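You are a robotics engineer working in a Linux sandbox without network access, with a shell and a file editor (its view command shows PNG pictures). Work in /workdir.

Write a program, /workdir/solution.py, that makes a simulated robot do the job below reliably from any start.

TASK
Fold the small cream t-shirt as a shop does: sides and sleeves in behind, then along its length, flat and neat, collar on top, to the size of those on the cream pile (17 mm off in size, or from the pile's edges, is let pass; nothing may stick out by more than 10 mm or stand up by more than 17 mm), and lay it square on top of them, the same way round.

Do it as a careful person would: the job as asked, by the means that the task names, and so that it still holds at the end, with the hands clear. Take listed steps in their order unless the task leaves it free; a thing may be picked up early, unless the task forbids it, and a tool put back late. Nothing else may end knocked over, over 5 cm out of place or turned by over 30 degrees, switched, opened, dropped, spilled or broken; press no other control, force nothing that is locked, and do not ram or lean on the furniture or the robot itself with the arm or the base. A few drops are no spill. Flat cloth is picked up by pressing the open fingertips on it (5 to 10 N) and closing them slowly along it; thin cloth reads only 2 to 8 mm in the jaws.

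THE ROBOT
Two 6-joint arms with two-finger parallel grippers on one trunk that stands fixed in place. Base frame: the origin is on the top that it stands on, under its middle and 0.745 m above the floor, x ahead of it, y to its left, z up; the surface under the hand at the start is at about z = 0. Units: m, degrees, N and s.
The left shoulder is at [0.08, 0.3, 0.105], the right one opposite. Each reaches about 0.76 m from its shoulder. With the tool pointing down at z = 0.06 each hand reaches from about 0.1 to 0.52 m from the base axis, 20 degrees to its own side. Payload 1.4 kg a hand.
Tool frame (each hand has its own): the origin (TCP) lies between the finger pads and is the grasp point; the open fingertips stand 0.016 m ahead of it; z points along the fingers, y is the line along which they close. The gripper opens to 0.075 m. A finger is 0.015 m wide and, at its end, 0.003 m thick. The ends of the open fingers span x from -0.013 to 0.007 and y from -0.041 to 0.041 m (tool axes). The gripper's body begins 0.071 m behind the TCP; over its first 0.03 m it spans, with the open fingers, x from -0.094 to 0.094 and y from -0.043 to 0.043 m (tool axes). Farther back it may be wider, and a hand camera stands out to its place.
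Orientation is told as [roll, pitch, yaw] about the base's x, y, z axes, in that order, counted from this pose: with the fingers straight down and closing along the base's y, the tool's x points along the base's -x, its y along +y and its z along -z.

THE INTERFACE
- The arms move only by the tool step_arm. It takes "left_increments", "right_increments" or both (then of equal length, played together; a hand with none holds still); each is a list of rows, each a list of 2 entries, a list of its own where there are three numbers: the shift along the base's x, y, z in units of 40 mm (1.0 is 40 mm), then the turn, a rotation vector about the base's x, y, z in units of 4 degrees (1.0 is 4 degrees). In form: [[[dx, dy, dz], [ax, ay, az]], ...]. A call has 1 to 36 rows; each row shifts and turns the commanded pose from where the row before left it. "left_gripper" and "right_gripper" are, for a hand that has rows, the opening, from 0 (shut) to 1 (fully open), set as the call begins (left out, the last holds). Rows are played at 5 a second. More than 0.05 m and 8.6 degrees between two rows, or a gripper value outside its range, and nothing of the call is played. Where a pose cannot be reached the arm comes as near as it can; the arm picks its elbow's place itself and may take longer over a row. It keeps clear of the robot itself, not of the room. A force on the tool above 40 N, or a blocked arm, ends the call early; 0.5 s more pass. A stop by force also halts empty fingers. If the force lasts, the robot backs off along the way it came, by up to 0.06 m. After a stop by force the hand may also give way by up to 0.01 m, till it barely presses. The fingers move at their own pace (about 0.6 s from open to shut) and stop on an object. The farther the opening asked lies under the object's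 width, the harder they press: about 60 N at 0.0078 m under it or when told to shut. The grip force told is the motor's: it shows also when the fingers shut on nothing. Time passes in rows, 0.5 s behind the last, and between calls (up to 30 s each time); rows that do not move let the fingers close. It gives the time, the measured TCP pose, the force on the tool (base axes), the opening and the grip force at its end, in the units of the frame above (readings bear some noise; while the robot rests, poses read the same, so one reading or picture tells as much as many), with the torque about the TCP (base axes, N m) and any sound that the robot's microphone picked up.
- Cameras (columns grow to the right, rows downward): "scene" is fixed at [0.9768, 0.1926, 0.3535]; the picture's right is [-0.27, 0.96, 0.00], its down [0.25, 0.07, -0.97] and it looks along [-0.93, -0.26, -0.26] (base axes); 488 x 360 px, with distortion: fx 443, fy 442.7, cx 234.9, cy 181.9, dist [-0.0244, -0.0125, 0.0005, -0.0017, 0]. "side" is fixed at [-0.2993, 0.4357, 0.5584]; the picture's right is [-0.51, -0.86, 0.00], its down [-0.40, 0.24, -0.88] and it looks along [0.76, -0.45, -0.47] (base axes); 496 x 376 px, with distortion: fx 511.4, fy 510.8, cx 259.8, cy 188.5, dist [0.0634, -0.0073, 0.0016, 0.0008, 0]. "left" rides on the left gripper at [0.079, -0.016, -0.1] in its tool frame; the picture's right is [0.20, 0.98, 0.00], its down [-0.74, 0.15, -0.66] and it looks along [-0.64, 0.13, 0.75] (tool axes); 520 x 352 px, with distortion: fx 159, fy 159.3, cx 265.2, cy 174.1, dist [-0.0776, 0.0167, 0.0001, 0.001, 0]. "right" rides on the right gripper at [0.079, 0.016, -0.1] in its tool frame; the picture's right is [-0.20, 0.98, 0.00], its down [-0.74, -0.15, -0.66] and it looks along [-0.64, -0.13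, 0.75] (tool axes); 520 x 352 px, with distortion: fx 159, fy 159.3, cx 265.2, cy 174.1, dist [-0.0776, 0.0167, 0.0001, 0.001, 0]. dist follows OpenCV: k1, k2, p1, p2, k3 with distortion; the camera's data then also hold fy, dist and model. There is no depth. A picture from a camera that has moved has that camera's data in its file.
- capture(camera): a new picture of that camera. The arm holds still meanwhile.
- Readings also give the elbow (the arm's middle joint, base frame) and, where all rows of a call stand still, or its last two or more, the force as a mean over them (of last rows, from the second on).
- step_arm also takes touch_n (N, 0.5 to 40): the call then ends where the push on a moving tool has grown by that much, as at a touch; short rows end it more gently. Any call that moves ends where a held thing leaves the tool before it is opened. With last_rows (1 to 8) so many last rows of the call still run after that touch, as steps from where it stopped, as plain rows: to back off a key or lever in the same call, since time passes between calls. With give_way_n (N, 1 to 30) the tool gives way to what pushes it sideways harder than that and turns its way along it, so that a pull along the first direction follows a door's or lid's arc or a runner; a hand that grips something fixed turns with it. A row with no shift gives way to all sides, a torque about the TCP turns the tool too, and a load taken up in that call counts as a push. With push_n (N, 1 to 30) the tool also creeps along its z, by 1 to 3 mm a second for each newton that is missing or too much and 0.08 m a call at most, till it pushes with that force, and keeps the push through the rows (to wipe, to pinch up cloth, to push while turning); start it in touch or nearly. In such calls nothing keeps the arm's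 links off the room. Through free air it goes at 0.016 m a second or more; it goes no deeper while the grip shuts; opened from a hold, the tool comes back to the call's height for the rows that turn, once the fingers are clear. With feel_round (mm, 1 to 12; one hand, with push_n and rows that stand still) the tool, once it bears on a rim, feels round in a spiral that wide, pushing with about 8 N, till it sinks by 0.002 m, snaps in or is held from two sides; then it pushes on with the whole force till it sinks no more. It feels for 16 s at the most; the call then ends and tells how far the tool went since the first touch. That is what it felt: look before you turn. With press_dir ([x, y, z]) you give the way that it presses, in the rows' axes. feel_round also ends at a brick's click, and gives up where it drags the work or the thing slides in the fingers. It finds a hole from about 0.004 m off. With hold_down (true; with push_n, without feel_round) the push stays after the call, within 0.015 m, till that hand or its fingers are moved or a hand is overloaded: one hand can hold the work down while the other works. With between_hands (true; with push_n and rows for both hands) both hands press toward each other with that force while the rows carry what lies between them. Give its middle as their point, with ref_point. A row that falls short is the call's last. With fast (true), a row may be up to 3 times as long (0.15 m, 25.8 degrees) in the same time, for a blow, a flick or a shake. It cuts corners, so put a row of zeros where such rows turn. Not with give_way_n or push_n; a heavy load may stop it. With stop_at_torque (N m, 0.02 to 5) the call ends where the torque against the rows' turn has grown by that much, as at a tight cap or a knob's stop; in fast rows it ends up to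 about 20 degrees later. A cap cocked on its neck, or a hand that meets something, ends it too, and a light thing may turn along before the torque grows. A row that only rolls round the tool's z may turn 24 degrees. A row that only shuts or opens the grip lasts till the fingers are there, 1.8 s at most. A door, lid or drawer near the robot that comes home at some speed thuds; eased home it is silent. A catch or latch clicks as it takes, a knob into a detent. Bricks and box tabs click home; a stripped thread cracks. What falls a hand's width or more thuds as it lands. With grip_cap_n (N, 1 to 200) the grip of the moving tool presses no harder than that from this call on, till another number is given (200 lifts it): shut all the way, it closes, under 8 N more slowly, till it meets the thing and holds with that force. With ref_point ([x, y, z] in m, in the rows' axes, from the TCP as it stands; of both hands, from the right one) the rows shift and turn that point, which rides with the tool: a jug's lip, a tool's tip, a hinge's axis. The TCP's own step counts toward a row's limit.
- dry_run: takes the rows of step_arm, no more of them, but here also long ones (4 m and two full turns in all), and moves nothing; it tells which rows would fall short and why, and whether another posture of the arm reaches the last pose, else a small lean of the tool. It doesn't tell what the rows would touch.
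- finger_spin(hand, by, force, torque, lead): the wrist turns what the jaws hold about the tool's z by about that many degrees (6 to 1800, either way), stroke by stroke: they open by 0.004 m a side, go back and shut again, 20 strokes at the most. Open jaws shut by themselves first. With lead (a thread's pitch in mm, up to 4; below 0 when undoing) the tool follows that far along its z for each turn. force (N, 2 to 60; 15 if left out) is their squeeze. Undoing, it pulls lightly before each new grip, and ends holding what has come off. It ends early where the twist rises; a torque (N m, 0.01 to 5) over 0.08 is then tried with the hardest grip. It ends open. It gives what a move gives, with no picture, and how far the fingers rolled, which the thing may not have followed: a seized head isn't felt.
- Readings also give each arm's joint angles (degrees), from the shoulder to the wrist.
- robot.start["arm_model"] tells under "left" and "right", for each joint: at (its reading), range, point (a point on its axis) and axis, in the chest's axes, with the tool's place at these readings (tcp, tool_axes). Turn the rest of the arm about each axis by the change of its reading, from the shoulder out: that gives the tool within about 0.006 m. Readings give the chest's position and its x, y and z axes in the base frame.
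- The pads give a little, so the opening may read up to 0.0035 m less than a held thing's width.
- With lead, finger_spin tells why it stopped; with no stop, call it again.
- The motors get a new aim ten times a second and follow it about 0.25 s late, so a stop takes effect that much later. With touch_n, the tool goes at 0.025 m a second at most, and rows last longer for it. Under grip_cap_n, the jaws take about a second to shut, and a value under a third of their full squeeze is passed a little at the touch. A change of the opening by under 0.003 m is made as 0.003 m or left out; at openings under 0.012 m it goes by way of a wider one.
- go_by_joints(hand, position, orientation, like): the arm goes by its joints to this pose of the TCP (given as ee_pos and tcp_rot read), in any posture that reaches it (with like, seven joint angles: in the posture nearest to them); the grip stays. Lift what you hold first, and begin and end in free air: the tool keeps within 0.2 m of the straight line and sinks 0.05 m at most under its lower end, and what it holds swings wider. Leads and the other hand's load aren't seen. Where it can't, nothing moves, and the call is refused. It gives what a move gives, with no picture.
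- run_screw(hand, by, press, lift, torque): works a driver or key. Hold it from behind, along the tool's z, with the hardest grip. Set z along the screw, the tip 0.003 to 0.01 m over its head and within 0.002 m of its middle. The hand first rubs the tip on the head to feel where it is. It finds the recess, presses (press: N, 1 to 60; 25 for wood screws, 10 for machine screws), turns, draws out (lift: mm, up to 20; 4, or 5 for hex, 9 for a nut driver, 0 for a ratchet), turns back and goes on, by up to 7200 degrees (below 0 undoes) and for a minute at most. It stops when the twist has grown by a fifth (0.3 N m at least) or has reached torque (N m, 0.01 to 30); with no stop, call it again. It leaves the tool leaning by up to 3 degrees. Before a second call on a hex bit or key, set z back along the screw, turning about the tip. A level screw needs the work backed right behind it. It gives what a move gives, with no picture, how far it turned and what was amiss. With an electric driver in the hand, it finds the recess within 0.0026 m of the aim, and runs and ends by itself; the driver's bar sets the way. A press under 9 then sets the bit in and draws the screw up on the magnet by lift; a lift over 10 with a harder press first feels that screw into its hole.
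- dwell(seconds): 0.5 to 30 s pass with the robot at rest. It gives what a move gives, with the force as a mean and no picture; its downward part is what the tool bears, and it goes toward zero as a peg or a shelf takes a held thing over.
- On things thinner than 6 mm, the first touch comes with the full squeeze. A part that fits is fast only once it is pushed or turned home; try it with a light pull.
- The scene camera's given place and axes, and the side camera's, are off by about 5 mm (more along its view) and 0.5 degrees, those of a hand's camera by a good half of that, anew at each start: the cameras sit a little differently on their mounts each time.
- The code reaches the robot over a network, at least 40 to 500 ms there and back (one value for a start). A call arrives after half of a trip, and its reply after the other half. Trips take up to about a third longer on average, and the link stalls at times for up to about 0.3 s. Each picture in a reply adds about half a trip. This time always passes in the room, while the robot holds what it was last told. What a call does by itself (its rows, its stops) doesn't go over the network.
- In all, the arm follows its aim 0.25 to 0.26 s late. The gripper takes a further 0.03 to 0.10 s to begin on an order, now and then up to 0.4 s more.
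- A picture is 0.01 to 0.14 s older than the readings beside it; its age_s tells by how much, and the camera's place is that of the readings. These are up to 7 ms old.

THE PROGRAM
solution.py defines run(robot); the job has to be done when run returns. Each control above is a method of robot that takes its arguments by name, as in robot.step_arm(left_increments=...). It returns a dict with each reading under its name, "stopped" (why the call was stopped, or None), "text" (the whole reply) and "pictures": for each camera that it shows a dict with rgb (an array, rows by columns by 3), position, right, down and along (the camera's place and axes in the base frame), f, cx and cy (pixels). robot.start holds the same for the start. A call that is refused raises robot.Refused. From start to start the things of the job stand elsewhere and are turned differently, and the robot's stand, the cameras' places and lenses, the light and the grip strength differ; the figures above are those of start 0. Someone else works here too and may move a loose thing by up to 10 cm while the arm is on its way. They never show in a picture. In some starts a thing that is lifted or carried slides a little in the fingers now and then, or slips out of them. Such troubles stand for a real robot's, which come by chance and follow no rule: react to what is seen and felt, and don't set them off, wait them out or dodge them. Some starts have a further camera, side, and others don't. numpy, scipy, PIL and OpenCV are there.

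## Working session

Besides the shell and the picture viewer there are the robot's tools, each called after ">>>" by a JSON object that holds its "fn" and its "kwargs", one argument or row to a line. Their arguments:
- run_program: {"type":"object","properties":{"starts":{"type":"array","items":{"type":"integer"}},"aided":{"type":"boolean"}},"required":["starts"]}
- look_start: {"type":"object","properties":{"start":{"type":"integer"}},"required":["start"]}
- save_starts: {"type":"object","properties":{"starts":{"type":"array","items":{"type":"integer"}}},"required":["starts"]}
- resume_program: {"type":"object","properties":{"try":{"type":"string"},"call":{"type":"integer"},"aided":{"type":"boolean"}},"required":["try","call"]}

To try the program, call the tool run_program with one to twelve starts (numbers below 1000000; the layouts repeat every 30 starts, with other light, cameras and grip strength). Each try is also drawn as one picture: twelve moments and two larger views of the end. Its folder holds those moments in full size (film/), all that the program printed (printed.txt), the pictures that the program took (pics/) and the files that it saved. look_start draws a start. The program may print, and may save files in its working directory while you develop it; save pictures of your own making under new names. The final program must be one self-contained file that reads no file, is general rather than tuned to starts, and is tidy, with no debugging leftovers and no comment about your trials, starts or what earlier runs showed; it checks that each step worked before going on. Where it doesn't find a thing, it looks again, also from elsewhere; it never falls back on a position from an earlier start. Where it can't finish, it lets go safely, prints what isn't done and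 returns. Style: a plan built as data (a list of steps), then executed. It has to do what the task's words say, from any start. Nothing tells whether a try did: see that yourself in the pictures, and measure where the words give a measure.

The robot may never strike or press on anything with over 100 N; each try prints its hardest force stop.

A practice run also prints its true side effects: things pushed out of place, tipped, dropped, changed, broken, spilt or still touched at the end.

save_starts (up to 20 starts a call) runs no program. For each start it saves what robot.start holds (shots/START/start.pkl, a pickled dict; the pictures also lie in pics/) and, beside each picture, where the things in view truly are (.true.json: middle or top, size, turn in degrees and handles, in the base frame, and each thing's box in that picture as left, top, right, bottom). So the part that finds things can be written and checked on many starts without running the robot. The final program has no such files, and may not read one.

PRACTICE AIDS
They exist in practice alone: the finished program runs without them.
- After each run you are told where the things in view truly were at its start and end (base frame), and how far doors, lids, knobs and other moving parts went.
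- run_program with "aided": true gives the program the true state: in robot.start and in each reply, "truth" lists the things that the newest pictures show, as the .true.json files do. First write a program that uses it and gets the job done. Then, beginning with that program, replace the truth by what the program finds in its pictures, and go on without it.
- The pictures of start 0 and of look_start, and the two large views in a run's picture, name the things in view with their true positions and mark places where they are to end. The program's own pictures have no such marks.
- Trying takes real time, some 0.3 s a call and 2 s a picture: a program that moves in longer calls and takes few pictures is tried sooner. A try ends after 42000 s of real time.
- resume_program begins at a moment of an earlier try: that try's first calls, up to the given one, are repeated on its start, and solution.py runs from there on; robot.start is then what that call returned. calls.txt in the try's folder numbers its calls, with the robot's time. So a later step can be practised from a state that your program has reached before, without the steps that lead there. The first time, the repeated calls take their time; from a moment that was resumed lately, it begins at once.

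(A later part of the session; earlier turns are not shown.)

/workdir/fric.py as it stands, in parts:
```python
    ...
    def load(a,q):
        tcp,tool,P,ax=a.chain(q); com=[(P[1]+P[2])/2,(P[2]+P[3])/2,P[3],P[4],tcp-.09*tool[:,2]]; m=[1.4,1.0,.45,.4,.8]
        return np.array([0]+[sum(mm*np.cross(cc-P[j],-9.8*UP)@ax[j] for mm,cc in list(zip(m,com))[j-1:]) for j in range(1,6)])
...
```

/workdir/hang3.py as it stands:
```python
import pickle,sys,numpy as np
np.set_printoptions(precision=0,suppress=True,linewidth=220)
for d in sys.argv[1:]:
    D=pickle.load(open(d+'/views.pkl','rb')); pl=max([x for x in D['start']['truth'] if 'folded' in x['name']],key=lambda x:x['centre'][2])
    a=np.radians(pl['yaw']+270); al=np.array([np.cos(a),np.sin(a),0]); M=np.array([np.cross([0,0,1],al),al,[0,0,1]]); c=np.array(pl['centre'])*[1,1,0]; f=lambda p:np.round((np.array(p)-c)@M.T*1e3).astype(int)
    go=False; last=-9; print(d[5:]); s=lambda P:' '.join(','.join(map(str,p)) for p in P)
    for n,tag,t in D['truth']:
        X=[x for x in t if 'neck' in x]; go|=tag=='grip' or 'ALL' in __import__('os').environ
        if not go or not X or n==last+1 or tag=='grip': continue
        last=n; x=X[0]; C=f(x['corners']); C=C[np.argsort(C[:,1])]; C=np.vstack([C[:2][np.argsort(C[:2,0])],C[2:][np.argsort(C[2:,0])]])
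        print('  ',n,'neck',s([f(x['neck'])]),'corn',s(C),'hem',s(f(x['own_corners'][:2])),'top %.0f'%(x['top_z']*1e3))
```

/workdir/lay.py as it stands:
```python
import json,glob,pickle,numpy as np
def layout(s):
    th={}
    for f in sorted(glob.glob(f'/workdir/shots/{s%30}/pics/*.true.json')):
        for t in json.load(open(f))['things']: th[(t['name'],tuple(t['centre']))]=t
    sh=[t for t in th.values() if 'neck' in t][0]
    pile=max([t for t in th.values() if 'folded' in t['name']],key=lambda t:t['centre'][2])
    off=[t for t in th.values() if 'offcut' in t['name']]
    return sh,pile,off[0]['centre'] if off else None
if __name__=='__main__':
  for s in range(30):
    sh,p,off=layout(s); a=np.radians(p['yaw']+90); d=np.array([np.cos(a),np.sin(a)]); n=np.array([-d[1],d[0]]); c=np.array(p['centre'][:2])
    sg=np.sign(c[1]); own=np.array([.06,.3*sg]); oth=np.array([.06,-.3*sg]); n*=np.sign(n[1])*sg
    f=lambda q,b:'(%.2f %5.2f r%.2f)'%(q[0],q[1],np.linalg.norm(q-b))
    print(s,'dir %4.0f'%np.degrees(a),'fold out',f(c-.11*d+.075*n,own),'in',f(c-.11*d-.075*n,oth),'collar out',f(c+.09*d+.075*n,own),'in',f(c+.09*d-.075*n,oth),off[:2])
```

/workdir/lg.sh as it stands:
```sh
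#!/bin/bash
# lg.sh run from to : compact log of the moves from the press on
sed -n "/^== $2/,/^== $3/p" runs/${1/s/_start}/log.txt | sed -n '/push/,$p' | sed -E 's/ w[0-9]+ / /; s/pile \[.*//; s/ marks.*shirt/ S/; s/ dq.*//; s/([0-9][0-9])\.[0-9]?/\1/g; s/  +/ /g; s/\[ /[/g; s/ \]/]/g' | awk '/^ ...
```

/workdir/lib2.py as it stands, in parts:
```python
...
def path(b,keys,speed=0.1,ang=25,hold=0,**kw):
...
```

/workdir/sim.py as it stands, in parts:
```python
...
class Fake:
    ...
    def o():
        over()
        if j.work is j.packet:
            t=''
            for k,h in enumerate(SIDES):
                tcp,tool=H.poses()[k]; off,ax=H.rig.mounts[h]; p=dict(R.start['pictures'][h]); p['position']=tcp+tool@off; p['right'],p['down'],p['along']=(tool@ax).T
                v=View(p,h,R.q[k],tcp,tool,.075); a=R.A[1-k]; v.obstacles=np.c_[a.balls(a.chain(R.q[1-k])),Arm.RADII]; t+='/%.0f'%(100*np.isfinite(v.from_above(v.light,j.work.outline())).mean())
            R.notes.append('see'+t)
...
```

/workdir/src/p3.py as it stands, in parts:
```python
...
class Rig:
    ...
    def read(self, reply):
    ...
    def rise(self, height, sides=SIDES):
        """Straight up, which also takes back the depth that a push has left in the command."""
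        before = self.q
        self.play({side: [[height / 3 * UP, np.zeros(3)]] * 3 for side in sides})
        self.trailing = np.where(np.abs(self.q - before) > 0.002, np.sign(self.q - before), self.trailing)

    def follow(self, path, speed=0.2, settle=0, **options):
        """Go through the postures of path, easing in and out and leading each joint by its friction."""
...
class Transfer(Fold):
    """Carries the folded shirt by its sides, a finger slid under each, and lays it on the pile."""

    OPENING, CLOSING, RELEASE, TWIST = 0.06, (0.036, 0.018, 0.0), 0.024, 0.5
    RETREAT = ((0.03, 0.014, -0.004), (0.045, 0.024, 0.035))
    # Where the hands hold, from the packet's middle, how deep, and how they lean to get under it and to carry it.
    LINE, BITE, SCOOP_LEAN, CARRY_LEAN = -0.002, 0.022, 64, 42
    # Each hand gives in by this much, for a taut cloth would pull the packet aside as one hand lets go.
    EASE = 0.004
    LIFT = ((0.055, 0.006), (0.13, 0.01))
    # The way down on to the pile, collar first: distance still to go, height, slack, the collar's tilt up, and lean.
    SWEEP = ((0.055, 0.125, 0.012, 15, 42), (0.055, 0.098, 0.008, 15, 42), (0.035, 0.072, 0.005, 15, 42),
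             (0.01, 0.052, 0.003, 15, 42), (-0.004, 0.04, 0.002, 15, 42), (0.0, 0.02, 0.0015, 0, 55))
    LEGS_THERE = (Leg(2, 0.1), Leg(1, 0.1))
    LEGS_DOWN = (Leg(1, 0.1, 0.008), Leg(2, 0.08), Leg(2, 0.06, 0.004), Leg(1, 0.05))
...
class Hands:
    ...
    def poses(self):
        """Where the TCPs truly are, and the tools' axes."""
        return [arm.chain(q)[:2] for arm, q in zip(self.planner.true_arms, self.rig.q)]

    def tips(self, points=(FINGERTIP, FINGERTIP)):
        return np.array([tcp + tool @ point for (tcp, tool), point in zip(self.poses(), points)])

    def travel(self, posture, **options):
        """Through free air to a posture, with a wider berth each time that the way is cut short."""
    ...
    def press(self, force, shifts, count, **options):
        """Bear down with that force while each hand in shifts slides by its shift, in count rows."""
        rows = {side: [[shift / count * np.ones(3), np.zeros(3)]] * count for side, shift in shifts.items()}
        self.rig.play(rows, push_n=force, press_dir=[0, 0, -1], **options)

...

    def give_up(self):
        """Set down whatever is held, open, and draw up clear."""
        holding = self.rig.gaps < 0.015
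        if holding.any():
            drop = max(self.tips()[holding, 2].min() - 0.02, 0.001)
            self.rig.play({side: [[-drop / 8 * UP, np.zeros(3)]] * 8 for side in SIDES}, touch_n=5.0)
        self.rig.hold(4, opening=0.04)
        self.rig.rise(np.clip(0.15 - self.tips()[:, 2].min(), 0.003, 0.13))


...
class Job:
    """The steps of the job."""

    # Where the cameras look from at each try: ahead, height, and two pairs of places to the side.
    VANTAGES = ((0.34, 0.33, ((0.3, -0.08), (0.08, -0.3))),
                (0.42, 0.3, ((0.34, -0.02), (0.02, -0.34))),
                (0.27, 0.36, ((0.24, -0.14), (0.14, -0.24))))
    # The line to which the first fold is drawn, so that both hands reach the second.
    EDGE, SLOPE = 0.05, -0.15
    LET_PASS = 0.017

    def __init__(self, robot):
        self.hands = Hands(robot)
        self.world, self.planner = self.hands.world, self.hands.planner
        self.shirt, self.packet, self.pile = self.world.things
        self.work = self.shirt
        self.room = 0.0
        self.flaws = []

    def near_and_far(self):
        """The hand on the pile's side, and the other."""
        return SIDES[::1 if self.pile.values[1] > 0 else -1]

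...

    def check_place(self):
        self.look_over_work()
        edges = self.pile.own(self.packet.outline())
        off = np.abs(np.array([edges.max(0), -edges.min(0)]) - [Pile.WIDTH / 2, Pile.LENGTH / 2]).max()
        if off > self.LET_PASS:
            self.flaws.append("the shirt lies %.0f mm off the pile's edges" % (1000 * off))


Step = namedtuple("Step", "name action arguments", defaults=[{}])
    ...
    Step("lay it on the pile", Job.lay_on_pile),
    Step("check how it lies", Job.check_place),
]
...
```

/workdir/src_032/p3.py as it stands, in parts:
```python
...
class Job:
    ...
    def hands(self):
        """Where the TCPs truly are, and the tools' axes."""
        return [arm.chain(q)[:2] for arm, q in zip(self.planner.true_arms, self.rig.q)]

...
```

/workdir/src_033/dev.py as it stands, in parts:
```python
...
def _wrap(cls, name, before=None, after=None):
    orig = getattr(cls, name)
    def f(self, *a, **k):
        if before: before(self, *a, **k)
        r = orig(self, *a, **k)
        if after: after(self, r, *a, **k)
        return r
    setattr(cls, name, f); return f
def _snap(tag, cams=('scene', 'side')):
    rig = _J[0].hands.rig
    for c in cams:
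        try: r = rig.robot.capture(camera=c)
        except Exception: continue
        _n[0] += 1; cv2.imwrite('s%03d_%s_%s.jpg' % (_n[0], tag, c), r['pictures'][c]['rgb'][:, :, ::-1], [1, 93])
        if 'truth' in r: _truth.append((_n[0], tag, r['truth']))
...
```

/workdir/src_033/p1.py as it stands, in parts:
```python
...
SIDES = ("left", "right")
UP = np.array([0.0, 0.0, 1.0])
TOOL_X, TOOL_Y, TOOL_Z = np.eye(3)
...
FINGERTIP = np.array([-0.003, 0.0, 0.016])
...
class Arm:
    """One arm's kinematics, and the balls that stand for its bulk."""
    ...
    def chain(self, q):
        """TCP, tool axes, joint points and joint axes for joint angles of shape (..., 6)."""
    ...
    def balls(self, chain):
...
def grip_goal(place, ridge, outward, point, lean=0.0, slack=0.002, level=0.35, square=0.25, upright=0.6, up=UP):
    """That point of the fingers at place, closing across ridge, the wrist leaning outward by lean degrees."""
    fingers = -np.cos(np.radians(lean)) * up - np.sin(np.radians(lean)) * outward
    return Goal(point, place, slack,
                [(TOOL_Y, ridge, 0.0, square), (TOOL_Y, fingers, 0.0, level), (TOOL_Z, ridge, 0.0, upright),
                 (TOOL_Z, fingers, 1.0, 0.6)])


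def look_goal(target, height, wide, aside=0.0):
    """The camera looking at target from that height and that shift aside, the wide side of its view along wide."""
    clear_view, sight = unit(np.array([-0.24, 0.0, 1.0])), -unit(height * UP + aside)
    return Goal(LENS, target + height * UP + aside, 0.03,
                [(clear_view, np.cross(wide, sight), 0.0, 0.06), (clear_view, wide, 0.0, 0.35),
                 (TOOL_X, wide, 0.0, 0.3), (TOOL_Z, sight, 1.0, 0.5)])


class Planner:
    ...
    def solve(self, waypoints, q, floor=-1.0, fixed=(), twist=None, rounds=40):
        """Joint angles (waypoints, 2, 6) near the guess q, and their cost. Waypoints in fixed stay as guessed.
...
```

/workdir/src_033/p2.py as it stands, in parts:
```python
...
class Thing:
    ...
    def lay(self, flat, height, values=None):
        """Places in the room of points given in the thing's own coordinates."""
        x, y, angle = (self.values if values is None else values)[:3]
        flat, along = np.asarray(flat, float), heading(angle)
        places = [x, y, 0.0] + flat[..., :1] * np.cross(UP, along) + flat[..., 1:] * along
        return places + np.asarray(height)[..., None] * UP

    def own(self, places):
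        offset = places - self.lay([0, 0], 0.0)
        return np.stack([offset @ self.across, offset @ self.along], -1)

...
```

View /workdir/v/a.png

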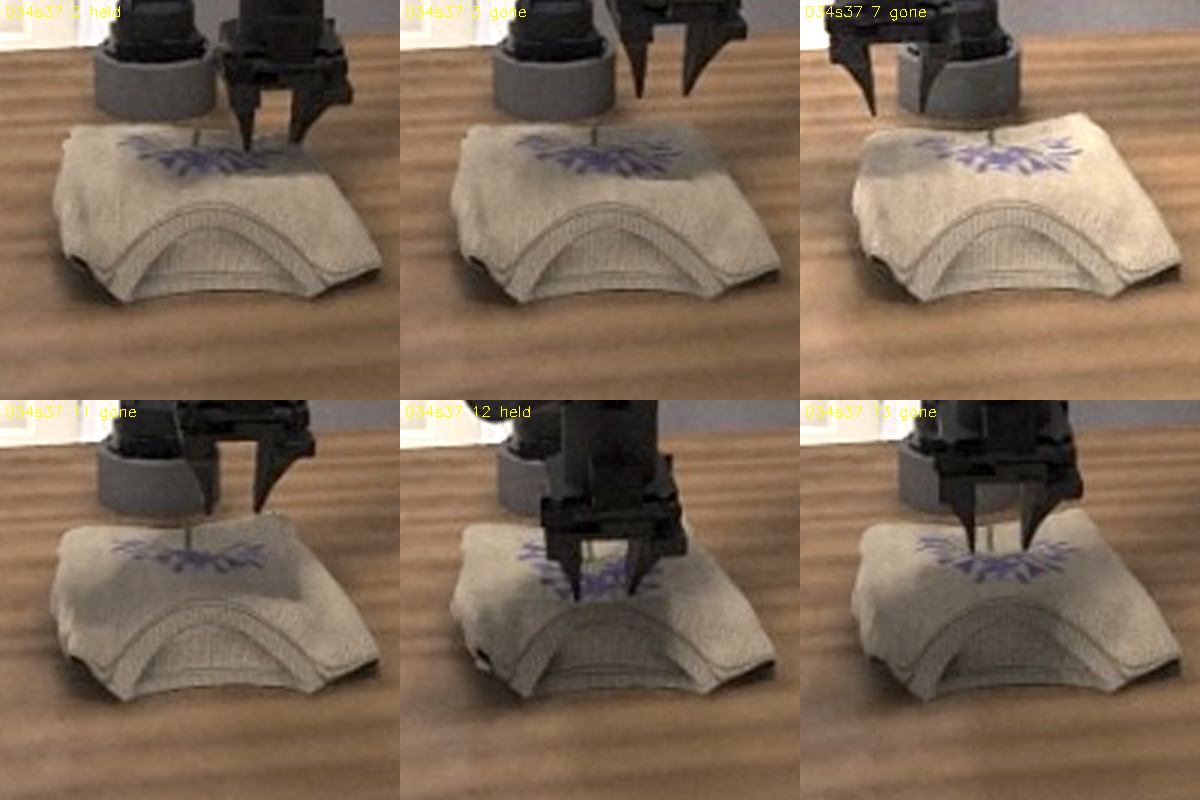

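```bash
cd /workdir && python - <<'E'
p='src/p3.py'; s=open(p).read()
s=s.replace('''    def give_up(self):
''','''    def pat(self, side, places, ridge, parked):
        """Press one hand's parted fingertips down at each of these places. parked is the other hand's goal."""
        def over(place, height):
            goal = grip_goal(place + height * UP, ridge, np.cross(UP, ridge), FINGERTIP, level=0.03)
            return {hand: goal if hand == side else parked for hand in SIDES}

        self.travel(self.planner.solve([over(places[0], 0.09)], self.rig.q[None])[0][0], opening=0.04)
        for place in places:
            way = self.planner.solve([over(place, 0.055), over(place, 0.018)], np.array([self.rig.q] * 2))[0]
            if self.rig.follow(way, speed=0.1):
                self.press(self.PRESSES[1], {side: 0.0}, 4)
            self.rig.rise(0.065, [side])

    def give_up(self):
''')
s=s.replace('''    def check_place(self):
''','''    def press_flat(self):
        pile, (near, _) = self.pile, self.near_and_far()
        parked = look_goal(np.array([0.35, -0.1 * np.sign(pile.values[1]), 0.0]), 0.33, TOOL_X)
        self.hands.pat(near, pile.lay(self.PATS, pile.top), pile.along, parked)

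    def check_place(self):
''')
s=s.replace('''    LET_PASS = 0.017
''','''    # Where the air is pressed out, from the pile's middle: the corners of the fold last.
    PATS = ((0.04, -0.02), (-0.04, -0.02), (-0.044, 0.04), (0.044, 0.04), (0.044, 0.088), (-0.044, 0.088))
    LET_PASS = 0.017
''')
s=s.replace('''    Step("check how it lies"''','''    Step("press it flat", Job.press_flat),
    Step("check how it lies"''')
open(p,'w').write(s)
E
cat > src/exp8.py <<'E'

def _pr(rig, r, h, sides=SIDES):
    if _step_now[0] == 10: _snap('pat', ('scene',))
_wrap(Rig, 'rise', after=_pr)
E
./exp.sh exp8.py 'RESUME=("033_start%d"%START,9,9)'; cat sim.py
```

```text
"""Kinematic stand-in for the robot: runs the Job's planning on the true layouts."""
import sys,pickle,time,numpy as np
from lay import layout
src=''.join(open('/workdir/src/%s.py'%n).read() for n in ('p1','p2','p3')); exec(src,globals())
np.set_printoptions(precision=0,suppress=True,linewidth=220)
class Fake:
    class Refused(Exception): pass
    def __init__(s,n):
        s.start=pickle.load(open(f'/workdir/shots/{n%30}/start.pkl','rb')); s.A=[Arm(s.start,h) for h in SIDES]
        s.q=np.array([a.rest for a in s.A]); s.pose=[list(a.chain(q)[:2]) for a,q in zip(s.A,s.q)]; s.gap=[.075,.075]; s.trace=[]; s.t=0; s.tag=''
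        s.real=[p[0] for p in s.pose]; s.start.update(s.reply())
    def reply(s):
        r=dict(t=s.t,stopped=None,text='')
        for k,h in enumerate(SIDES):
            r[h+'_ee_pos']=s.real[k]; r[h+'_tcp_rot']=Rotation.from_matrix(s.pose[k][1]@TOOL_DOWN).as_euler('xyz',degrees=True)
            r[h+'_joint angles']=np.insert(np.degrees(s.q[k]),2,0); r[h+'_finger_gap']=s.gap[k]; r[h+'_contact_force']=[0,0,0]
        return r
    def dry_run(s,**k): return dict(text='every row is in reach')
    def step_arm(s,**k):
        n=len(k.get('left_increments') or k['right_increments'])
        for i in range(n):
            for j,h in enumerate(SIDES):
                if h+'_increments' in k:
                    d,a=np.array(k[h+'_increments'][i]); s.pose[j]=[s.pose[j][0]+.04*d,turn(np.radians(4)*a)@s.pose[j][1]]
                    low=lambda:(s.pose[j][0]+s.pose[j][1]@FINGERTIP)[2]-abs(s.pose[j][1][2,1])*s.gap[j]/2
                    if 'push_n' in k: s.pose[j][0]=s.pose[j][0]-UP*(low()-.002+.0025*k['push_n'])
                    s.real[j]=s.pose[j][0]+UP*max(0,.002-low())
                    s.q[j]=s.A[j].angles_for(s.real[j],s.pose[j][1],s.q[j])
                    if h+'_gripper' in k: s.gap[j]=max(k[h+'_gripper']*.075,s.thick)
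            s.trace.append((s.tag,s.q.copy()))
        assert len(s.trace)<2500
        s.t+=n*.2+.8; return s.reply()
    thick=.0033
def truth(n):
    sh,pt,_=layout(n); N=np.array(sh['neck']); c=np.array(sh['own_corners']); v=(c[0]+c[1])/2-N
    return [N[0],N[1],np.arctan2(v[1],v[0])],[*pt['centre'][:2],np.radians(pt['yaw']+270)]
def make(n):
    Rig.TRAIL=np.zeros(6); R=Fake(n); j=Job(R); sh,pl=truth(n); H=j.hands
    j.expect(j.shirt,sh,Shirt.SPREAD[:3]); j.expect(j.pile,pl,Pile.SPREAD[:3]); j.room=.475; j.keep_clear_of_pile()
    H.touch=lambda h:None; H.rig.view=lambda side:None; H.fit=lambda views,things:np.ones(len(things),bool); j.pile_in_place=lambda:True
    R.notes=[]; carry=H.carry; over=j.look_over_work
    def o():
        over()
        if j.work is j.packet:
            t=''
            for k,h in enumerate(SIDES):
                tcp,tool=H.poses()[k]; off,ax=H.rig.mounts[h]; p=dict(R.start['pictures'][h]); p['position']=tcp+tool@off; p['right'],p['down'],p['along']=(tool@ax).T
                v=View(p,h,R.q[k],tcp,tool,.075); a=R.A[1-k]; v.obstacles=np.c_[a.balls(a.chain(R.q[1-k])),Arm.RADII]; t+='/%.0f'%(100*np.isfinite(v.from_above(v.light,j.work.outline())).mean())
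            R.notes.append('see'+t)
    j.look_over_work=o
    def c(fold,spots,postures,legs):
        r=carry(fold,spots,postures,legs); w=fold.waypoints(spots); goal=w[len(w)-len(r)-1]; tp=H.tips()
        T=[a.chain(q)[1] for a,q in zip(R.A,R.q)]
        e=[np.linalg.norm(t-goal[h].place)*1e3 for t,h in zip(tp,SIDES)]
        def ang(t,g): return '%.0f%+.0f%+.0f'%tuple(np.degrees([np.arcsin(abs(t[:,2]@unit(tp[0]-tp[1]))),np.arcsin(t[:,1]@g.aims[0][1]),np.arcsin(t[:,2]@g.aims[0][1])]))
        if isinstance(fold,Transfer):
            if not len(r): R.notes.append('|e%.0f '%max(e)+' '.join(ang(a.chain(q)[1],w[-2][h]) for a,q,h in zip(R.A,H.way_back[-1],SIDES))+' > '+' '.join(ang(t,goal[h]) for t,h in zip(T,SIDES)))
        elif isinstance(fold,CrossFold): R.notes.append('x%.0f e%.0f'%(tp[:,0].mean()*1e3,max(e)))
        elif max(e)>12: R.notes.append('e%.0f'%max(e))
        return r
    H.carry=c
    return R,j
if __name__=='__main__':
    out={}
    for n in map(int,sys.argv[2:]):
        R,j=make(n); t=time.time()
        try:
            for name,step,a in PLAN[1:]: R.tag=name; j.look_over_work() if 'check' in name else step(j,**a)
        except AssertionError: print('diverged',R.tag); continue
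        out[n]=R.trace; Q=np.array([q for _,q in R.trace]); B=[a.balls(a.chain(Q[:,k])) for k,a in enumerate(R.A)]
        g=(np.linalg.norm(B[0][:,:,None]-B[1][:,None],axis=-1)-Arm.RADII[:,None]-Arm.RADII).min((1,2))
        sg=np.min([(np.linalg.norm(b[:,Arm.WRIST][:,:,None]-b[:,Arm.UPPER][:,None],axis=-1)-Arm.RADII[Arm.WRIST][:,None]-Arm.RADII[Arm.UPPER]).min((1,2)) for b in B],0)
        lim=np.min([np.degrees(np.minimum(Q[:,k]-a.low,a.high-Q[:,k])).min(1) for k,a in enumerate(R.A)],0)
        st=lambda i:[p[0] for p in PLAN].index(R.trace[i][0]); print(n,'aa%.0f@%d'%(g.min()*1e3,st(g.argmin())),'self%.0f@%d'%(sg.min()*1e3,st(sg.argmin())),'lim%.0f@%d'%(lim.min(),st(lim.argmin())),*[x for x in R.notes if x],flush=True)
    pickle.dump(out,open(sys.argv[1],'wb'))
```

>>> {"fn": "resume_program", "kwargs": {
  "try": "033_start37",
  "call": 109,
  "aided": true
}}

```text
start 37: the program ran to its end; ended at 248 s after 83 calls; force stops 0; side effects: none; picture: runs/035_start37/film.png
truly, at the start (base frame, m): small cream t-shirt middle [0.381, -0.123, 0.002], its own corners (two of the hem, then the upper outer ends) [[0.127, 0.006, 0.002], [0.177, -0.323, 0.002], [0.532, -0.355, 0.003], [0.456, 0.144, 0.003]], the middle of its top edge [0.582, -0.092, 0.002], 100% lying open; folded cream t-shirt middle [0.358, 0.298, 0.031], turned -99.0 degrees; folded cream t-shirt middle [0.355, 0.284, 0.01], turned -101.0 degrees; desk fan middle [0.602, -0.595, 0.215], turned -20.0 degrees; desk fan speed dial middle [0.578, -0.661, 0.062], turned to 0.0 degrees (shut 0.0, open 120.0); desk fan vanes middle [0.587, -0.635, 0.28], turned to 0.0 degrees (shut 0.0, open 180.0)
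truly, at the end (base frame, m): small cream t-shirt middle [0.344, 0.307, 0.054], its own corners (two of the hem, then the upper outer ends) [[0.415, 0.317, 0.047], [0.395, 0.262, 0.05], [0.411, 0.341, 0.057], [0.41, 0.259, 0.053]], the middle of its top edge [0.461, 0.297, 0.043], 28% lying open; folded cream t-shirt middle [0.358, 0.298, 0.031], turned -99.0 degrees; folded cream t-shirt middle [0.355, 0.284, 0.01], turned -101.0 degrees
truly, parts that move: desk fan speed dial turns from 0 (shut) to 120 (open) degrees: 0 at the start, 0 to 0 on the way, 0 at the end; desk fan vanes turns from 0 (shut) to 180 (open) degrees: 0 at the start, 0 to 0 on the way, 0 at the end
The shirt lies folded on the pile.
```

>>> {"fn": "resume_program", "kwargs": {
  "try": "033_start50",
  "call": 110,
  "aided": true
}}

```text
start 50: the program ran to its end; ended at 282 s after 86 calls; force stops 0; side effects: none; picture: runs/036_start50/film.png
truly, at the start (base frame, m): small cream t-shirt middle [0.318, 0.12, 0.002], its own corners (two of the hem, then the upper outer ends) [[0.559, -0.033, 0.002], [0.539, 0.299, 0.002], [0.189, 0.365, 0.003], [0.218, -0.139, 0.003]], the middle of its top edge [0.115, 0.108, 0.002], 100% lying open; folded cream t-shirt middle [0.466, -0.206, 0.031], turned 74.0 degrees; folded cream t-shirt middle [0.471, -0.198, 0.01], turned 71.0 degrees; paper offcut middle [0.42, 0.58, 0.015], its own corners [[0.477, 0.545, 0.015], [0.482, 0.605, 0.015], [0.363, 0.615, 0.015], [0.358, 0.555, 0.015]], 100% lying open; blank watercolour sheet middle [0.405, 0.73, 0.015], its own corners [[0.495, 0.675, 0.015], [0.489, 0.794, 0.015], [0.315, 0.785, 0.015], [0.321, 0.666, 0.015]], 100% lying open
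truly, at the end (base frame, m): small cream t-shirt middle [0.482, -0.232, 0.058], its own corners (two of the hem, then the upper outer ends) [[0.471, -0.147, 0.043], [0.442, -0.166, 0.051], [0.411, -0.257, 0.062], [0.459, -0.148, 0.063]], the middle of its top edge [0.416, -0.189, 0.043], 22% lying open; folded cream t-shirt middle [0.466, -0.206, 0.031], turned 74.0 degrees; folded cream t-shirt middle [0.471, -0.198, 0.01], turned 71.0 degrees
The shirt lies folded on the pile.
```

```bash
cd /workdir && ./lg.sh 035s37 9 10 150; ./lg.sh 036s50 9 10 150; echo; python hang3.py runs/035_start37 runs/036_start50; tail -3 runs/036_start50/log.txt
```

```text
t180 n8 push=3.0 tips [236 89 27] [229 -100 29] gap [59 59] Fz 5.0 3.7 
t182 n8 push=3.0 tips [234 52 29] [233 -60 29] gap [59 60] Fz 3.5 1.4 
t183 n1 push=3.0 tips [233 47 29] [234 -60 29] gap [59 59] Fz 0.8 2.4 
t184 n3 push=3.0 tips [234 47 28] [235 -58 29] gap [59 59] Fz 2.8 2.9 
t185 n3 open=0.036 tips [233 52 20] [221 -64 18] gap [36 35] Fz 1.2 1.9 
t187 n3 open=0.018 tips [234 57 11] [222 -70 12] gap [17 18] Fz 0.9 0.7 
t188 n3 open=0.0 tips [233 58 10] [223 -71 9.6] gap [5.1 4.2] Fz 2.0 1.7 
t190 n3 tips [228 60 19] [218 -73 22] gap [5.1 4.2] Fz -0.8 -1.9 
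t192 n10 tips [244 55 135] [224 -67 125] gap [5.1 4.2] Fz -1.7 -0.8  miss [8.7 -1.7 5.1] [0.8 -2.3 -4.]
t196 n13 tips [311 246 171] [297 124 169] gap [5.1 4.2] Fz -0.9 0.1  miss [-1.4 -1.4 1.7] [-2.3 -1.3 -0.4]
 fit13 l [97] tip own [-259 -61] z171 S [227 -6.3 174] [-0. 107 5.2 -1.9 -1. -0.5 -0.5 -0.1] 
t198 n8 tips [306 358 169] [286 238 165] gap [5.1 4.2] Fz -0.3 -1.3  miss [2.7 -1. 1.9] [-1.2 0.2 1.9]
t200 n6 tips [319 359 109] [309 240 113] gap [5.1 4.2] Fz 0.2 -1.1  miss [-3.6 -1.5 -3.7] [1.1 0.3 0.5]
t202 n7 tips [361 356 82] [350 238 86] gap [5.1 4.2] Fz -0.7 -0.9  miss [0.7 -0.3 1.3] [3.4 3.6 4.9]
t204 n3 tips [360 356 81] [346 234 76] gap [5.1 4.2] Fz -0.8 -0.4  miss [-0.9 -0.7 0.3] [-0.1 -0.9 -4.4]
t206 n5 tips [360 357 65] [345 235 66] gap [5.1 4.2] Fz 0.6 -0.2  miss [3.2 -0.2 4.2] [2.3 0.1 5.8]
t207 n3 open=0.024 tips [360 358 64] [343 234 66] gap [5.1 24] Fz 1.2 -0.5 
t209 n7 tips [360 358 64] [343 177 119] gap [5.1 24] Fz 2.0 -0.7  miss [0.1 0.3 -0.] [1.5 0.1 -12]
t210 n3 open=0.024 tips [359 362 63] [341 175 118] gap [24 24] Fz -0.6 -0.7 
t212 n7 tips [363 401 134] [341 175 118] gap [24 24] Fz -0.9 -0.7  miss [0.8 1.3 -6.7] [0. -0. 0.]
== 10 press it flat call 160

t201 n8 push=3.0 tips [558 139 28] [561 -41 30] gap [59 59] Fz 3.1 2.8 
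t203 n8 push=3.0 tips [565 118 30] [565 -20 31] gap [59 59] Fz 4.9 2.8 
t204 n4 push=3.0 tips [567 96 30] [565 -6.1 31] gap [59 59] Fz 5.6 5.3 
t206 n3 push=3.0 tips [562 96 29] [564 -3.1 31] gap [59 59] Fz 0.5 3.8 
t207 n3 open=0.036 tips [554 99 19] [549 -8. 21] gap [35 35] Fz 2.3 5.9 
t208 n3 open=0.018 tips [553 103 14] [550 -11 13] gap [18 18] Fz 0.6 1.7 
t210 n3 open=0.0 tips [555 104 14] [553 -12 11] gap [7.4 4.2] Fz 0.9 2.6 
t211 n3 tips [554 104 23] [551 -14 15] gap [7.4 4.2] Fz 0.0 1.4 
t214 n8 tips [555 100 117] [550 -16 112] gap [7.4 4.2] Fz -1.3 0.2  miss [2.9 1.8 -11] [2.3 -6.7 -15]
t218 n13 tips [445 -56 168] [425 -166 180] gap [7.4 4.2] Fz 0.1 0.3  miss [-0.9 1.8 -3.2] [4. -2.2 7.4]
 fit13 r [nan] tip own [-211 -133] z180 S [558 45 -0.1] [0. -0.8 0.5 -4.6 4.1 -0.7 -0.9 -1.5] 
t221 n9 tips [511 -159 174] [489 -266 168] gap [7.4 4.2] Fz 0.2 -1.4  miss [-2.8 -0.6 14] [-1.1 -1.6 4.4]
t223 n3 tips [514 -158 162] [490 -266 164] gap [7.4 4.2] Fz -1.1 -0.5  miss [0.7 0.3 2.] [-0. -0.9 0.6]
t225 n6 tips [507 -162 110] [477 -267 112] gap [7.4 4.2] Fz 0.7 -0.3  miss [0.2 0.7 -3.1] [0.2 0.5 -1.2]
t228 n7 tips [471 -152 71] [439 -259 76] gap [7.4 4.2] Fz -0.3 -0.5  miss [0.1 1.3 -10] [-0.6 -1.2 -5.8]
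t230 n3 tips [471 -152 78] [441 -258 83] gap [7.4 4.2] Fz -1.1 -0.1  miss [0.2 1.5 -3.9] [1.1 -0.5 1.]
t232 n5 tips [472 -154 66] [442 -258 61] gap [7.4 4.2] Fz 0.8 0.0  miss [-2.5 -0.1 4.6] [-1.8 0.1 -0.5]
t234 n3 open=0.024 tips [474 -154 70] [443 -259 61] gap [24 4.2] Fz 0.2 0.8 
t236 n7 tips [492 -87 112] [443 -259 61] gap [24 4.2] Fz 0.1 -0.2  miss [2.6 2.9 -7.4] [0. -0.1 -0.1]
t238 n3 open=0.024 tips [492 -87 113] [443 -259 61] gap [24 24] Fz -0.1 0.0 
t240 n7 tips [492 -87 113] [428 -312 127] gap [24 24] Fz 0.0 -1.0  miss [0. 0. 0.] [0.8 1. 0.4]
== 10 press it flat call 164

035_start37
   9 neck 310,-26,101 corn 218,-17,138 395,-26,127 227,149,87 398,151,66 hem 300,21,98 343,34,99 top 160
   11 neck 106,-68,151 corn 19,-51,194 191,-69,177 33,113,124 205,102,108 hem 95,-20,141 141,-9,143 top 205
   14 neck -1,-45,160 corn -80,-25,212 83,-38,186 -81,134,120 89,125,95 hem -17,1,144 30,15,145 top 213
   16 neck -7,-60,100 corn -85,-38,151 73,-56,137 -80,133,69 92,120,58 hem -24,-13,81 30,-1,88 top 152
   18 neck -10,-102,72 corn -89,-82,123 72,-97,108 -84,108,57 88,107,58 hem -27,-55,53 28,-43,60 top 124
   20 neck -8,-99,68 corn -87,-81,121 74,-95,98 -85,109,56 88,109,53 hem -26,-54,52 30,-40,53 top 123
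   22 neck -8,-97,43 corn -91,-88,89 75,-96,72 -85,110,54 87,110,54 hem -26,-54,47 31,-39,49 top 100
   24 neck -14,-98,43 corn -94,-86,88 68,-100,62 -85,111,54 87,109,55 hem -28,-53,47 30,-40,48 top 99
   26 neck -14,-98,43 corn -113,-81,44 71,-100,60 -85,112,52 88,110,53 hem -28,-53,47 31,-40,48 top 85
   28 neck -15,-101,43 corn -114,-81,41 72,-103,58 -85,112,52 88,109,55 hem -28,-53,47 30,-42,50 top 84
   30 neck -16,-102,43 corn -114,-81,37 71,-102,58 -86,112,52 87,109,56 hem -28,-53,47 30,-42,50 top 80
   32 neck -15,-102,43 corn -114,-82,38 72,-103,59 -85,113,51 87,111,53 hem -28,-53,47 30,-42,50 top 77
   34 neck -15,-102,43 corn -114,-82,37 72,-103,59 -84,114,47 87,112,53 hem -28,-53,47 30,-42,50 top 76
   38 neck -15,-102,43 corn -114,-82,37 72,-103,59 -84,114,47 87,112,53 hem -28,-53,47 30,-42,50 top 76
036_start50
   9 neck 256,-47,52 corn 168,-30,59 332,-83,80 204,95,86 369,90,76 hem 258,-49,38 285,-22,102 top 137
   11 neck 77,-121,119 corn -9,-114,140 163,-143,131 34,13,158 172,34,121 hem 113,-88,2 112,-92,160 top 205
   14 neck 8,-23,110 corn -81,-21,120 82,-54,145 -69,86,179 88,117,129 hem 62,-44,43 28,2,164 top 191
   16 neck 6,-23,103 corn -82,-20,117 83,-51,134 -69,87,174 86,121,118 hem 60,-43,43 29,5,154 top 187
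   18 neck 1,-33,55 corn -86,-36,72 82,-55,82 -76,88,77 80,123,68 hem 62,-38,43 25,-2,103 top 137
   20 neck 4,-50,43 corn -83,-61,53 85,-84,44 -74,84,60 81,97,48 hem 63,-39,43 33,-41,68 top 101
   22 neck 4,-50,43 corn -83,-61,44 84,-84,46 -74,84,61 82,97,47 hem 64,-39,43 33,-41,72 top 107
   24 neck 5,-49,43 corn -82,-64,42 84,-84,44 -75,83,58 79,98,49 hem 64,-39,43 38,-42,61 top 87
   26 neck 4,-50,43 corn -82,-64,42 84,-84,44 -76,84,57 80,99,48 hem 62,-40,43 35,-44,58 top 93
   28 neck 5,-49,43 corn -83,-64,43 84,-84,43 -75,85,56 80,99,48 hem 62,-40,43 36,-45,58 top 93
   30 neck 4,-50,43 corn -80,-68,42 83,-85,42 -75,86,55 80,98,48 hem 62,-40,43 35,-48,55 top 87
   32 neck 2,-52,43 corn -80,-72,42 39,-106,82 -82,86,58 81,89,63 hem 62,-40,43 34,-53,51 top 99
   34 neck 3,-53,43 corn -80,-72,43 66,-100,56 -77,92,60 84,99,43 hem 63,-39,43 33,-51,52 top 92
   36 neck 3,-53,43 corn -75,-77,43 68,-67,68 -92,101,51 25,117,70 hem 58,-16,43 31,-36,51 top 95
   40 neck 3,-53,43 corn -72,-82,43 70,-64,64 -111,79,38 8,129,65 hem 58,-11,43 32,-34,51 top 93
      miss [-1.6  1.1  2.6] [-3.8 -1.3 -8.4] dq [1. 2.]
   fit38 l [77.9] tip own [132.8  19.3] z203.7 marks 0 shirt [ 464.1 -206.8  340.7] [42.  82.8  5.1  6.  -3.7  2.3  2.3 -4.2] pile [ 463.9 -208.   344.7   -0.1]
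   fit39 r [83.8] tip own [-60.5  -2.1] z204.0 marks 0 shirt [ 465.1 -212.3  339.4] [ 41.9 -84.5   2.6   7.6  -0.3   3.3   5.1  -4.1] pile [ 463.7 -207.2  344.7    0.5]
```

```bash
cd /workdir && ls runs/036_start50/*.jpg | head -20 | xargs -n1 basename | tr '\n' ' '; python - <<'E'
import cv2,glob,numpy as np
ims=[]
for d in ('036_start50','035_start37'):
    fs=sorted(glob.glob(f'runs/{d}/s00[56]_fit*.jpg'))+sorted(glob.glob(f'runs/{d}/s*_grip_*.jpg'))
    for f in fs:
        im=cv2.imread(f); im=cv2.resize(im,(1040,704),interpolation=cv2.INTER_CUBIC)[190:570,200:840]; ims.append(np.clip(im/np.percentile(im,98)*245,0,255).astype(np.uint8))
cv2.imwrite('v/a.jpg',np.vstack([np.hstack(ims[i:i+2]) for i in range(0,6,2)]))
E
```

```text
s001_fit_left.jpg s002_fit_right.jpg s003_fit_left.jpg s004_fit_right.jpg s005_fit_left.jpg s006_fit_right.jpg s007_grip_left.jpg s008_grip_right.jpg s009_held_scene.jpg s010_held_side.jpg s011_held_scene.jpg s012_held_side.jpg s013_fit_right.jpg s014_held_scene.jpg s015_held_side.jpg s016_held_scene.jpg s017_held_side.jpg s018_held_scene.jpg s019_held_side.jpg s020_held_scene.jpg 
```

View /workdir/v/a.jpg

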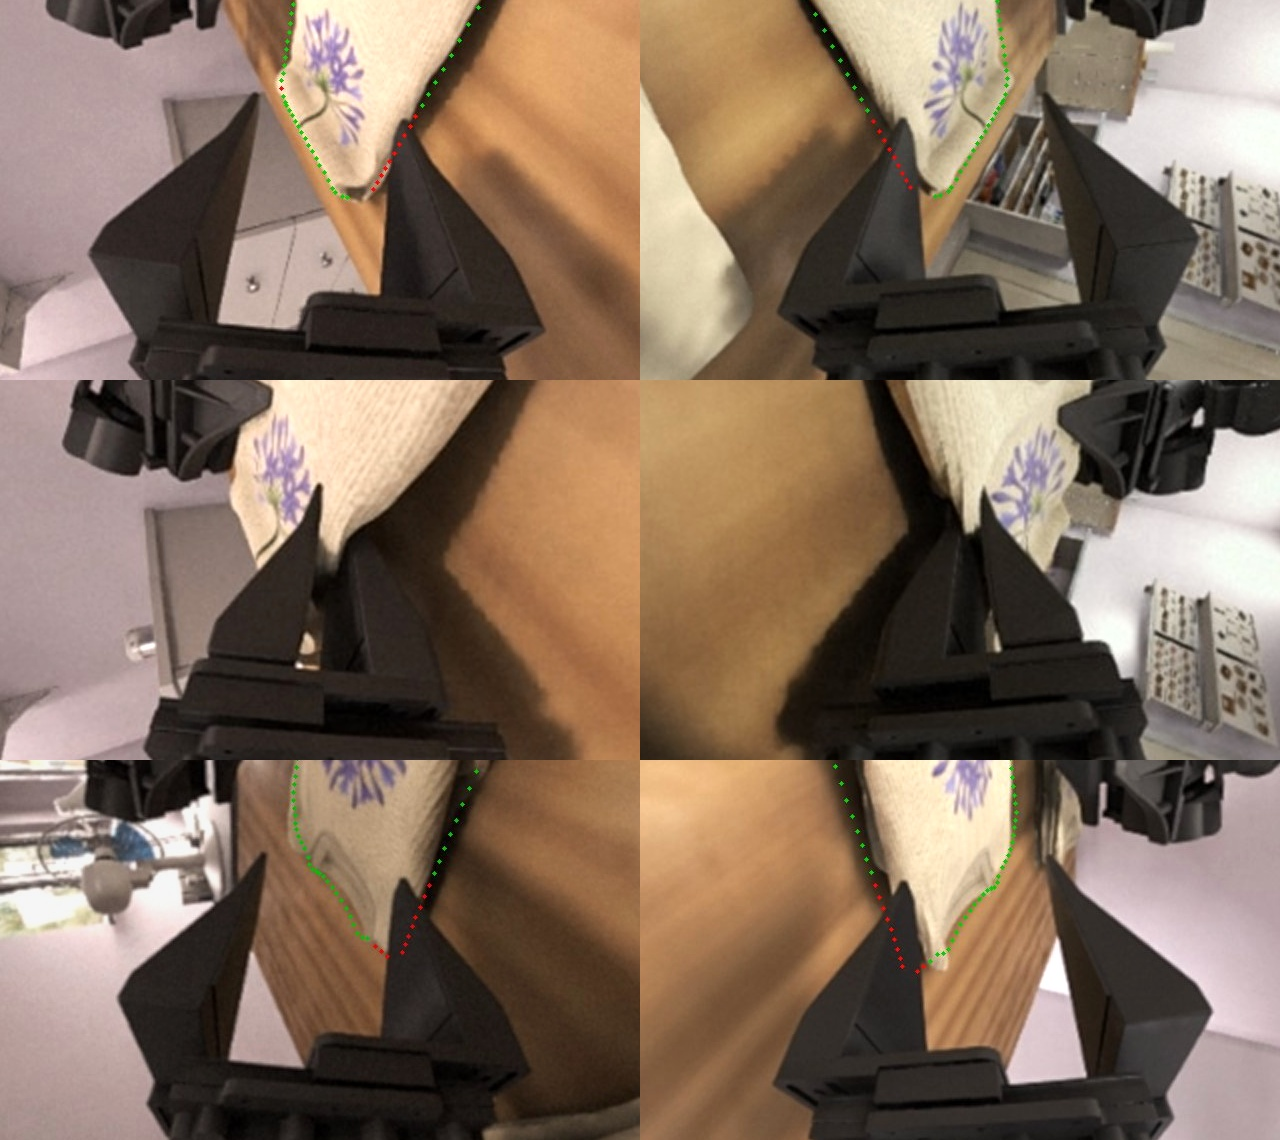

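```bash
cd /workdir && export OMP_NUM_THREADS=1 OPENBLAS_NUM_THREADS=1 && sed -i 's/LINE, BITE, SCOOP_LEAN, CARRY_LEAN = -0.002, 0.022, 64, 42/LINE, BITE, SCOOP_LEAN, CARRY_LEAN = 0.002, 0.034, 64, 42/' src/p3.py && python - <<'E'
s=open('sim.py').read()
s=s.replace("    H.carry=c\n","""    H.carry=c; press=H.press
    def p(force,shifts,count,**k):
        press(force,shifts,count,**k)
        if 'flat' in R.tag:
            i=SIDES.index(*shifts); n=sum('P' in x for x in R.notes); t=H.poses()[i][1]
            R.notes.append('P%.0f/%.0f'%(np.linalg.norm(j.pile.own(H.tips()[i])-j.PATS[n])*1e3,np.degrees(np.arccos(-t[2,2]))))
    H.press=p
""")
s=s.replace("elif isinstance(fold,CrossFold): R.notes.append(","elif isinstance(fold,CrossFold): max(e)>8 and R.notes.append(")
open('sim.py','w').write(s)
E
timeout 560 python sim.py v/o.pkl 6 14 16 18 12 28 8 10 15 7 20
```

```text
6 aa13@3 self-4@10 lim4@9 x263 e10 x140 e10 see/95/97 |e0 47+0+6 46-1+1 > 46-2+2 48+1-1 P0/2 P0/0 P0/1 P0/1 P0/1 P0/2 see/92/88
14 aa19@2 self-14@10 lim4@9 x258 e10 x136 e10 see/97/97 |e0 41+1+1 44-1+1 > 43-1-1 45+1-1 P0/1 P0/0 P0/1 P0/1 P0/1 P0/10 see/92/84
16 aa16@1 self-18@10 lim4@9 x257 e10 x135 e10 see/95/97 |e0 42+1+1 44-1+1 > 44-1-1 45+1-1 P0/1 P0/0 P0/1 P0/1 P0/1 P0/4 see/94/88
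18 aa15@3 self-12@10 lim3@9 x255 e10 x131 e10 see/97/94 |e0 7-1+2 48-1+1 > 7-1-1 49+1-1 P0/1 P0/1 P0/2 P0/1 P0/15 P0/1 see/95/48
12 aa15@3 self56@1 lim3@9 x496 e10 x618 e10 see/94/78 |e0 58-1-1 1+0-6 > 56+1+1 11-0+1 P0/1 P0/1 P0/1 P0/2 P0/0 P0/2 see/20/93
28 aa14@1 self9@7 lim4@9 x256 e10 x132 e10 see/95/95 |e0 18-0+1 67-0-16 > 13-2-3 69+3-19 P0/2 P0/2 P0/2 P0/1 P0/2 P0/1 see/94/57
8 aa19@1 self-16@10 lim3@9 x257 e10 x134 e10 see/100/94 |e0 8-0+2 48-1+1 > 9-1-2 49+1-1 P0/1 P0/1 P0/2 P0/1 P0/6 P0/1 see/95/35
10 aa21@1 self11@7 lim4@3 x259 e10 x135 e10 see/97/97 |e0 10-0+2 74-2-7 > 9-1-2 75+1-7 P0/2 P0/0 P0/2 P0/0 P0/2 P0/1 see/95/42
15 aa16@3 self51@1 lim3@9 x474 e10 x597 e10 see/85/88 |e0 78-1-3 7-0-10 > 77+2-2 8+0+1 P0/2 P0/1 P0/1 P0/1 P0/8 P0/5 see/34/94
7 aa14@1 self10@7 lim4@9 x255 e10 x131 e10 see/93/97 |e0 23+0+2 48-1+1 > 25-1-2 48+1-1 P0/2 P0/1 P0/2 P0/1 P0/2 P0/1 see/72/60
20 aa15@3 self72@1 lim4@3 x497 e10 x619 e10 see/94/76 |e0 80-1-2 48+1-1 > 78+2-1 49-1+3 P0/1 P0/3 P0/3 P0/8 P0/18 P0/9 see/100/88
```

```bash
cd /workdir && export OMP_NUM_THREADS=1 OPENBLAS_NUM_THREADS=1 && python - <<'E'
p='src/p3.py'; s=open(p).read()
old=s[s.index("    def pat(self, side"):s.index("    def give_up(self):")]
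new='''    def pat(self, side, places, ridge, parked):
        """Press one hand's parted fingertips down at each of these places. parked is the other hand's goal."""
        def way(place, *heights):
            goals = [grip_goal(place + height * UP, ridge, np.cross(UP, ridge), FINGERTIP, level=0.03)
                     for height in heights]
            waypoints = [{hand: goal if hand == side else parked for hand in SIDES} for goal in goals]
            return self.planner.solve(waypoints, np.array([self.rig.q] * len(goals)))[0]

        self.planner.wariness = 0.01
        self.travel(way(places[0], 0.09)[0], opening=0.04)
        self.planner.wariness = 0.01
        for place in places:
            if self.rig.follow(way(place, 0.06, 0.018), speed=0.12):
                self.press(self.PRESSES[1], {side: 0.0}, 4)
                self.rig.rise(0.02, [side])
            self.rig.follow(way(place, 0.06), speed=0.12)

'''
s=s.replace(old,new); open(p,'w').write(s)
E
timeout 560 python sim.py v/o.pkl 14 16 18 8 | cut -c1-40,110-
```

```text
14 aa19@2 self-9@10 lim4@9 x258 e10 x136P0/1 P0/16 see/92/84
16 aa16@1 self-2@10 lim4@9 x257 e10 x135P0/1 P0/12 see/94/88
18 aa15@3 self-7@10 lim3@9 x255 e10 x131/19 P0/1 see/95/48
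8 aa19@1 self1@10 lim3@9 x257 e10 x134 e12 P0/2 see/95/35
```

```bash
cd /workdir && export OMP_NUM_THREADS=1 OPENBLAS_NUM_THREADS=1 && cat > v/t20.py <<'E'
import sys; sys.path.insert(0,'/workdir')
from sim import *
O=pickle.load(open('v/o.pkl','rb'))
for n in (14,18):
    R=Fake(n); Q=np.array([q for t,q in O[n] if 'flat' in t])
    for k,a in enumerate(R.A):
        ch=a.chain(Q[:,k]); b=a.balls(ch); G=np.linalg.norm(b[:,Arm.WRIST][:,:,None]-b[:,Arm.UPPER][:,None],axis=-1)-Arm.RADII[Arm.WRIST][:,None]-Arm.RADII[Arm.UPPER]; g=G.min((1,2))
        for i in np.nonzero(g<.004)[0]: print(n,k,i,len(g),'%.0f'%(g[i]*1e3),np.unravel_index(G[i].argmin(),G[i].shape),ch[0][i]*1e3,np.degrees(Q[i,k]))
E
python v/t20.py | sed 's/np.int64//g'
```

```text
14 0 121 156 0 ((10), (1)) [193. 284.  18.] [  4.   1. 134.  61.  89.   4.]
14 0 122 156 0 ((10), (1)) [193. 284.  18.] [  4.   1. 134.  61.  89.   4.]
14 0 123 156 0 ((10), (1)) [193. 284.  18.] [  4.   1. 134.  61.  89.   4.]
14 0 124 156 0 ((10), (1)) [193. 284.  18.] [  4.   1. 134.  61.  89.   4.]
14 0 125 156 0 ((10), (1)) [193. 284.  18.] [  4.   1. 134.  61.  89.   4.]
14 0 126 156 0 ((10), (1)) [193. 284.  18.] [  4.   1. 134.  61.  89.   4.]
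14 0 127 156 0 ((10), (1)) [193. 284.  18.] [  4.   1. 134.  61.  89.   4.]
14 0 128 156 -5 ((10), (1)) [192. 285.  18.] [  5.   1. 134.  60.  89.   1.]
14 0 129 156 -8 ((10), (1)) [192. 286.  22.] [  6.  -0. 134.  61.  89.  -3.]
14 0 130 156 -9 ((10), (1)) [191. 287.  26.] [  7.  -2. 134.  62.  90.  -6.]
14 0 131 156 -9 ((10), (1)) [190. 288.  30.] [  8.  -3. 134.  63.  90.  -9.]
14 0 132 156 -7 ((10), (1)) [190. 289.  34.] [  9.  -5. 134.  63.  90. -13.]
14 0 133 156 -4 ((10), (1)) [190. 290.  38.] [ 10.  -6. 134.  64.  90. -16.]
14 0 134 156 -1 ((10), (2)) [190. 291.  42.] [ 11.  -7. 134.  65.  91. -19.]
14 0 135 156 4 ((10), (2)) [190. 292.  45.] [ 12.  -9. 134.  66.  91. -23.]
18 0 85 171 -3 ((10), (1)) [232. 304.  18.] [ -1.  -5. 135.  52.  90.  -1.]
18 0 86 171 -3 ((10), (1)) [232. 304.  18.] [ -1.  -5. 135.  52.  90.  -1.]
18 0 87 171 -3 ((10), (1)) [232. 304.  18.] [ -1.  -5. 135.  52.  90.  -1.]
18 0 88 171 -3 ((10), (1)) [232. 304.  18.] [ -1.  -5. 135.  52.  90.  -1.]
18 0 89 171 -3 ((10), (1)) [232. 304.  18.] [ -1.  -5. 135.  52.  90.  -1.]
18 0 90 171 -3 ((10), (1)) [232. 304.  18.] [ -1.  -5. 135.  52.  90.  -1.]
18 0 91 171 -3 ((10), (1)) [232. 304.  18.] [ -1.  -5. 135.  52.  90.  -1.]
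18 0 92 171 -0 ((10), (1)) [234. 304.  23.] [ -1.  -5. 134.  53.  90.  -1.]
18 0 103 171 1 ((10), (1)) [189. 304.  18.] [ -4.   4. 133.  62.  89.   3.]
18 0 104 171 1 ((10), (1)) [189. 304.  18.] [ -4.   4. 133.  62.  89.   3.]
18 0 105 171 1 ((10), (1)) [189. 304.  18.] [ -4.   4. 133.  62.  89.   3.]
18 0 106 171 1 ((10), (1)) [189. 304.  18.] [ -4.   4. 133.  62.  89.   3.]
18 0 107 171 1 ((10), (1)) [189. 304.  18.] [ -4.   4. 133.  62.  89.   3.]
18 0 108 171 1 ((10), (1)) [189. 304.  18.] [ -4.   4. 133.  62.  89.   3.]
18 0 109 171 1 ((10), (1)) [189. 304.  18.] [ -4.   4. 133.  62.  89.   3.]
18 0 110 171 -4 ((10), (1)) [189. 305.  18.] [ -3.   3. 134.  62.  89.  -0.]
18 0 111 171 -6 ((10), (1)) [188. 306.  22.] [ -2.   1. 134.  62.  90.  -4.]
18 0 112 171 -7 ((10), (1)) [188. 307.  26.] [ -1.  -0. 134.  63.  90.  -7.]
18 0 113 171 -6 ((10), (1)) [187. 307.  30.] [  0.  -2. 134.  64.  90. -10.]
18 0 114 171 -5 ((10), (2)) [187. 308.  34.] [  1.  -3. 134.  65.  90. -13.]
18 0 115 171 -3 ((10), (2)) [187. 309.  38.] [  2.  -4. 134.  65.  90. -17.]
18 0 116 171 -0 ((10), (2)) [186. 310.  42.] [  3.  -6. 134.  66.  91. -20.]
18 0 158 171 -5 ((10), (1)) [184. 392.  18.] [-28. -12. 140.  52.  90. -28.]
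18 0 159 171 -5 ((10), (1)) [184. 392.  18.] [-28. -12. 140.  52.  90. -28.]
18 0 160 171 -5 ((10), (1)) [184. 392.  18.] [-28. -12. 140.  52.  90. -28.]
18 0 161 171 -5 ((10), (1)) [184. 392.  18.] [-28. -12. 140.  52.  90. -28.]
18 0 162 171 -5 ((10), (1)) [184. 392.  18.] [-28. -12. 140.  52.  90. -28.]
18 0 163 171 -5 ((10), (1)) [184. 392.  18.] [-28. -12. 140.  52.  90. -28.]
18 0 164 171 -5 ((10), (1)) [184. 392.  18.] [-28. -12. 140.  52.  90. -28.]
18 0 165 171 -3 ((10), (1)) [186. 393.  23.] [-28. -12. 139.  53.  90. -28.]
```

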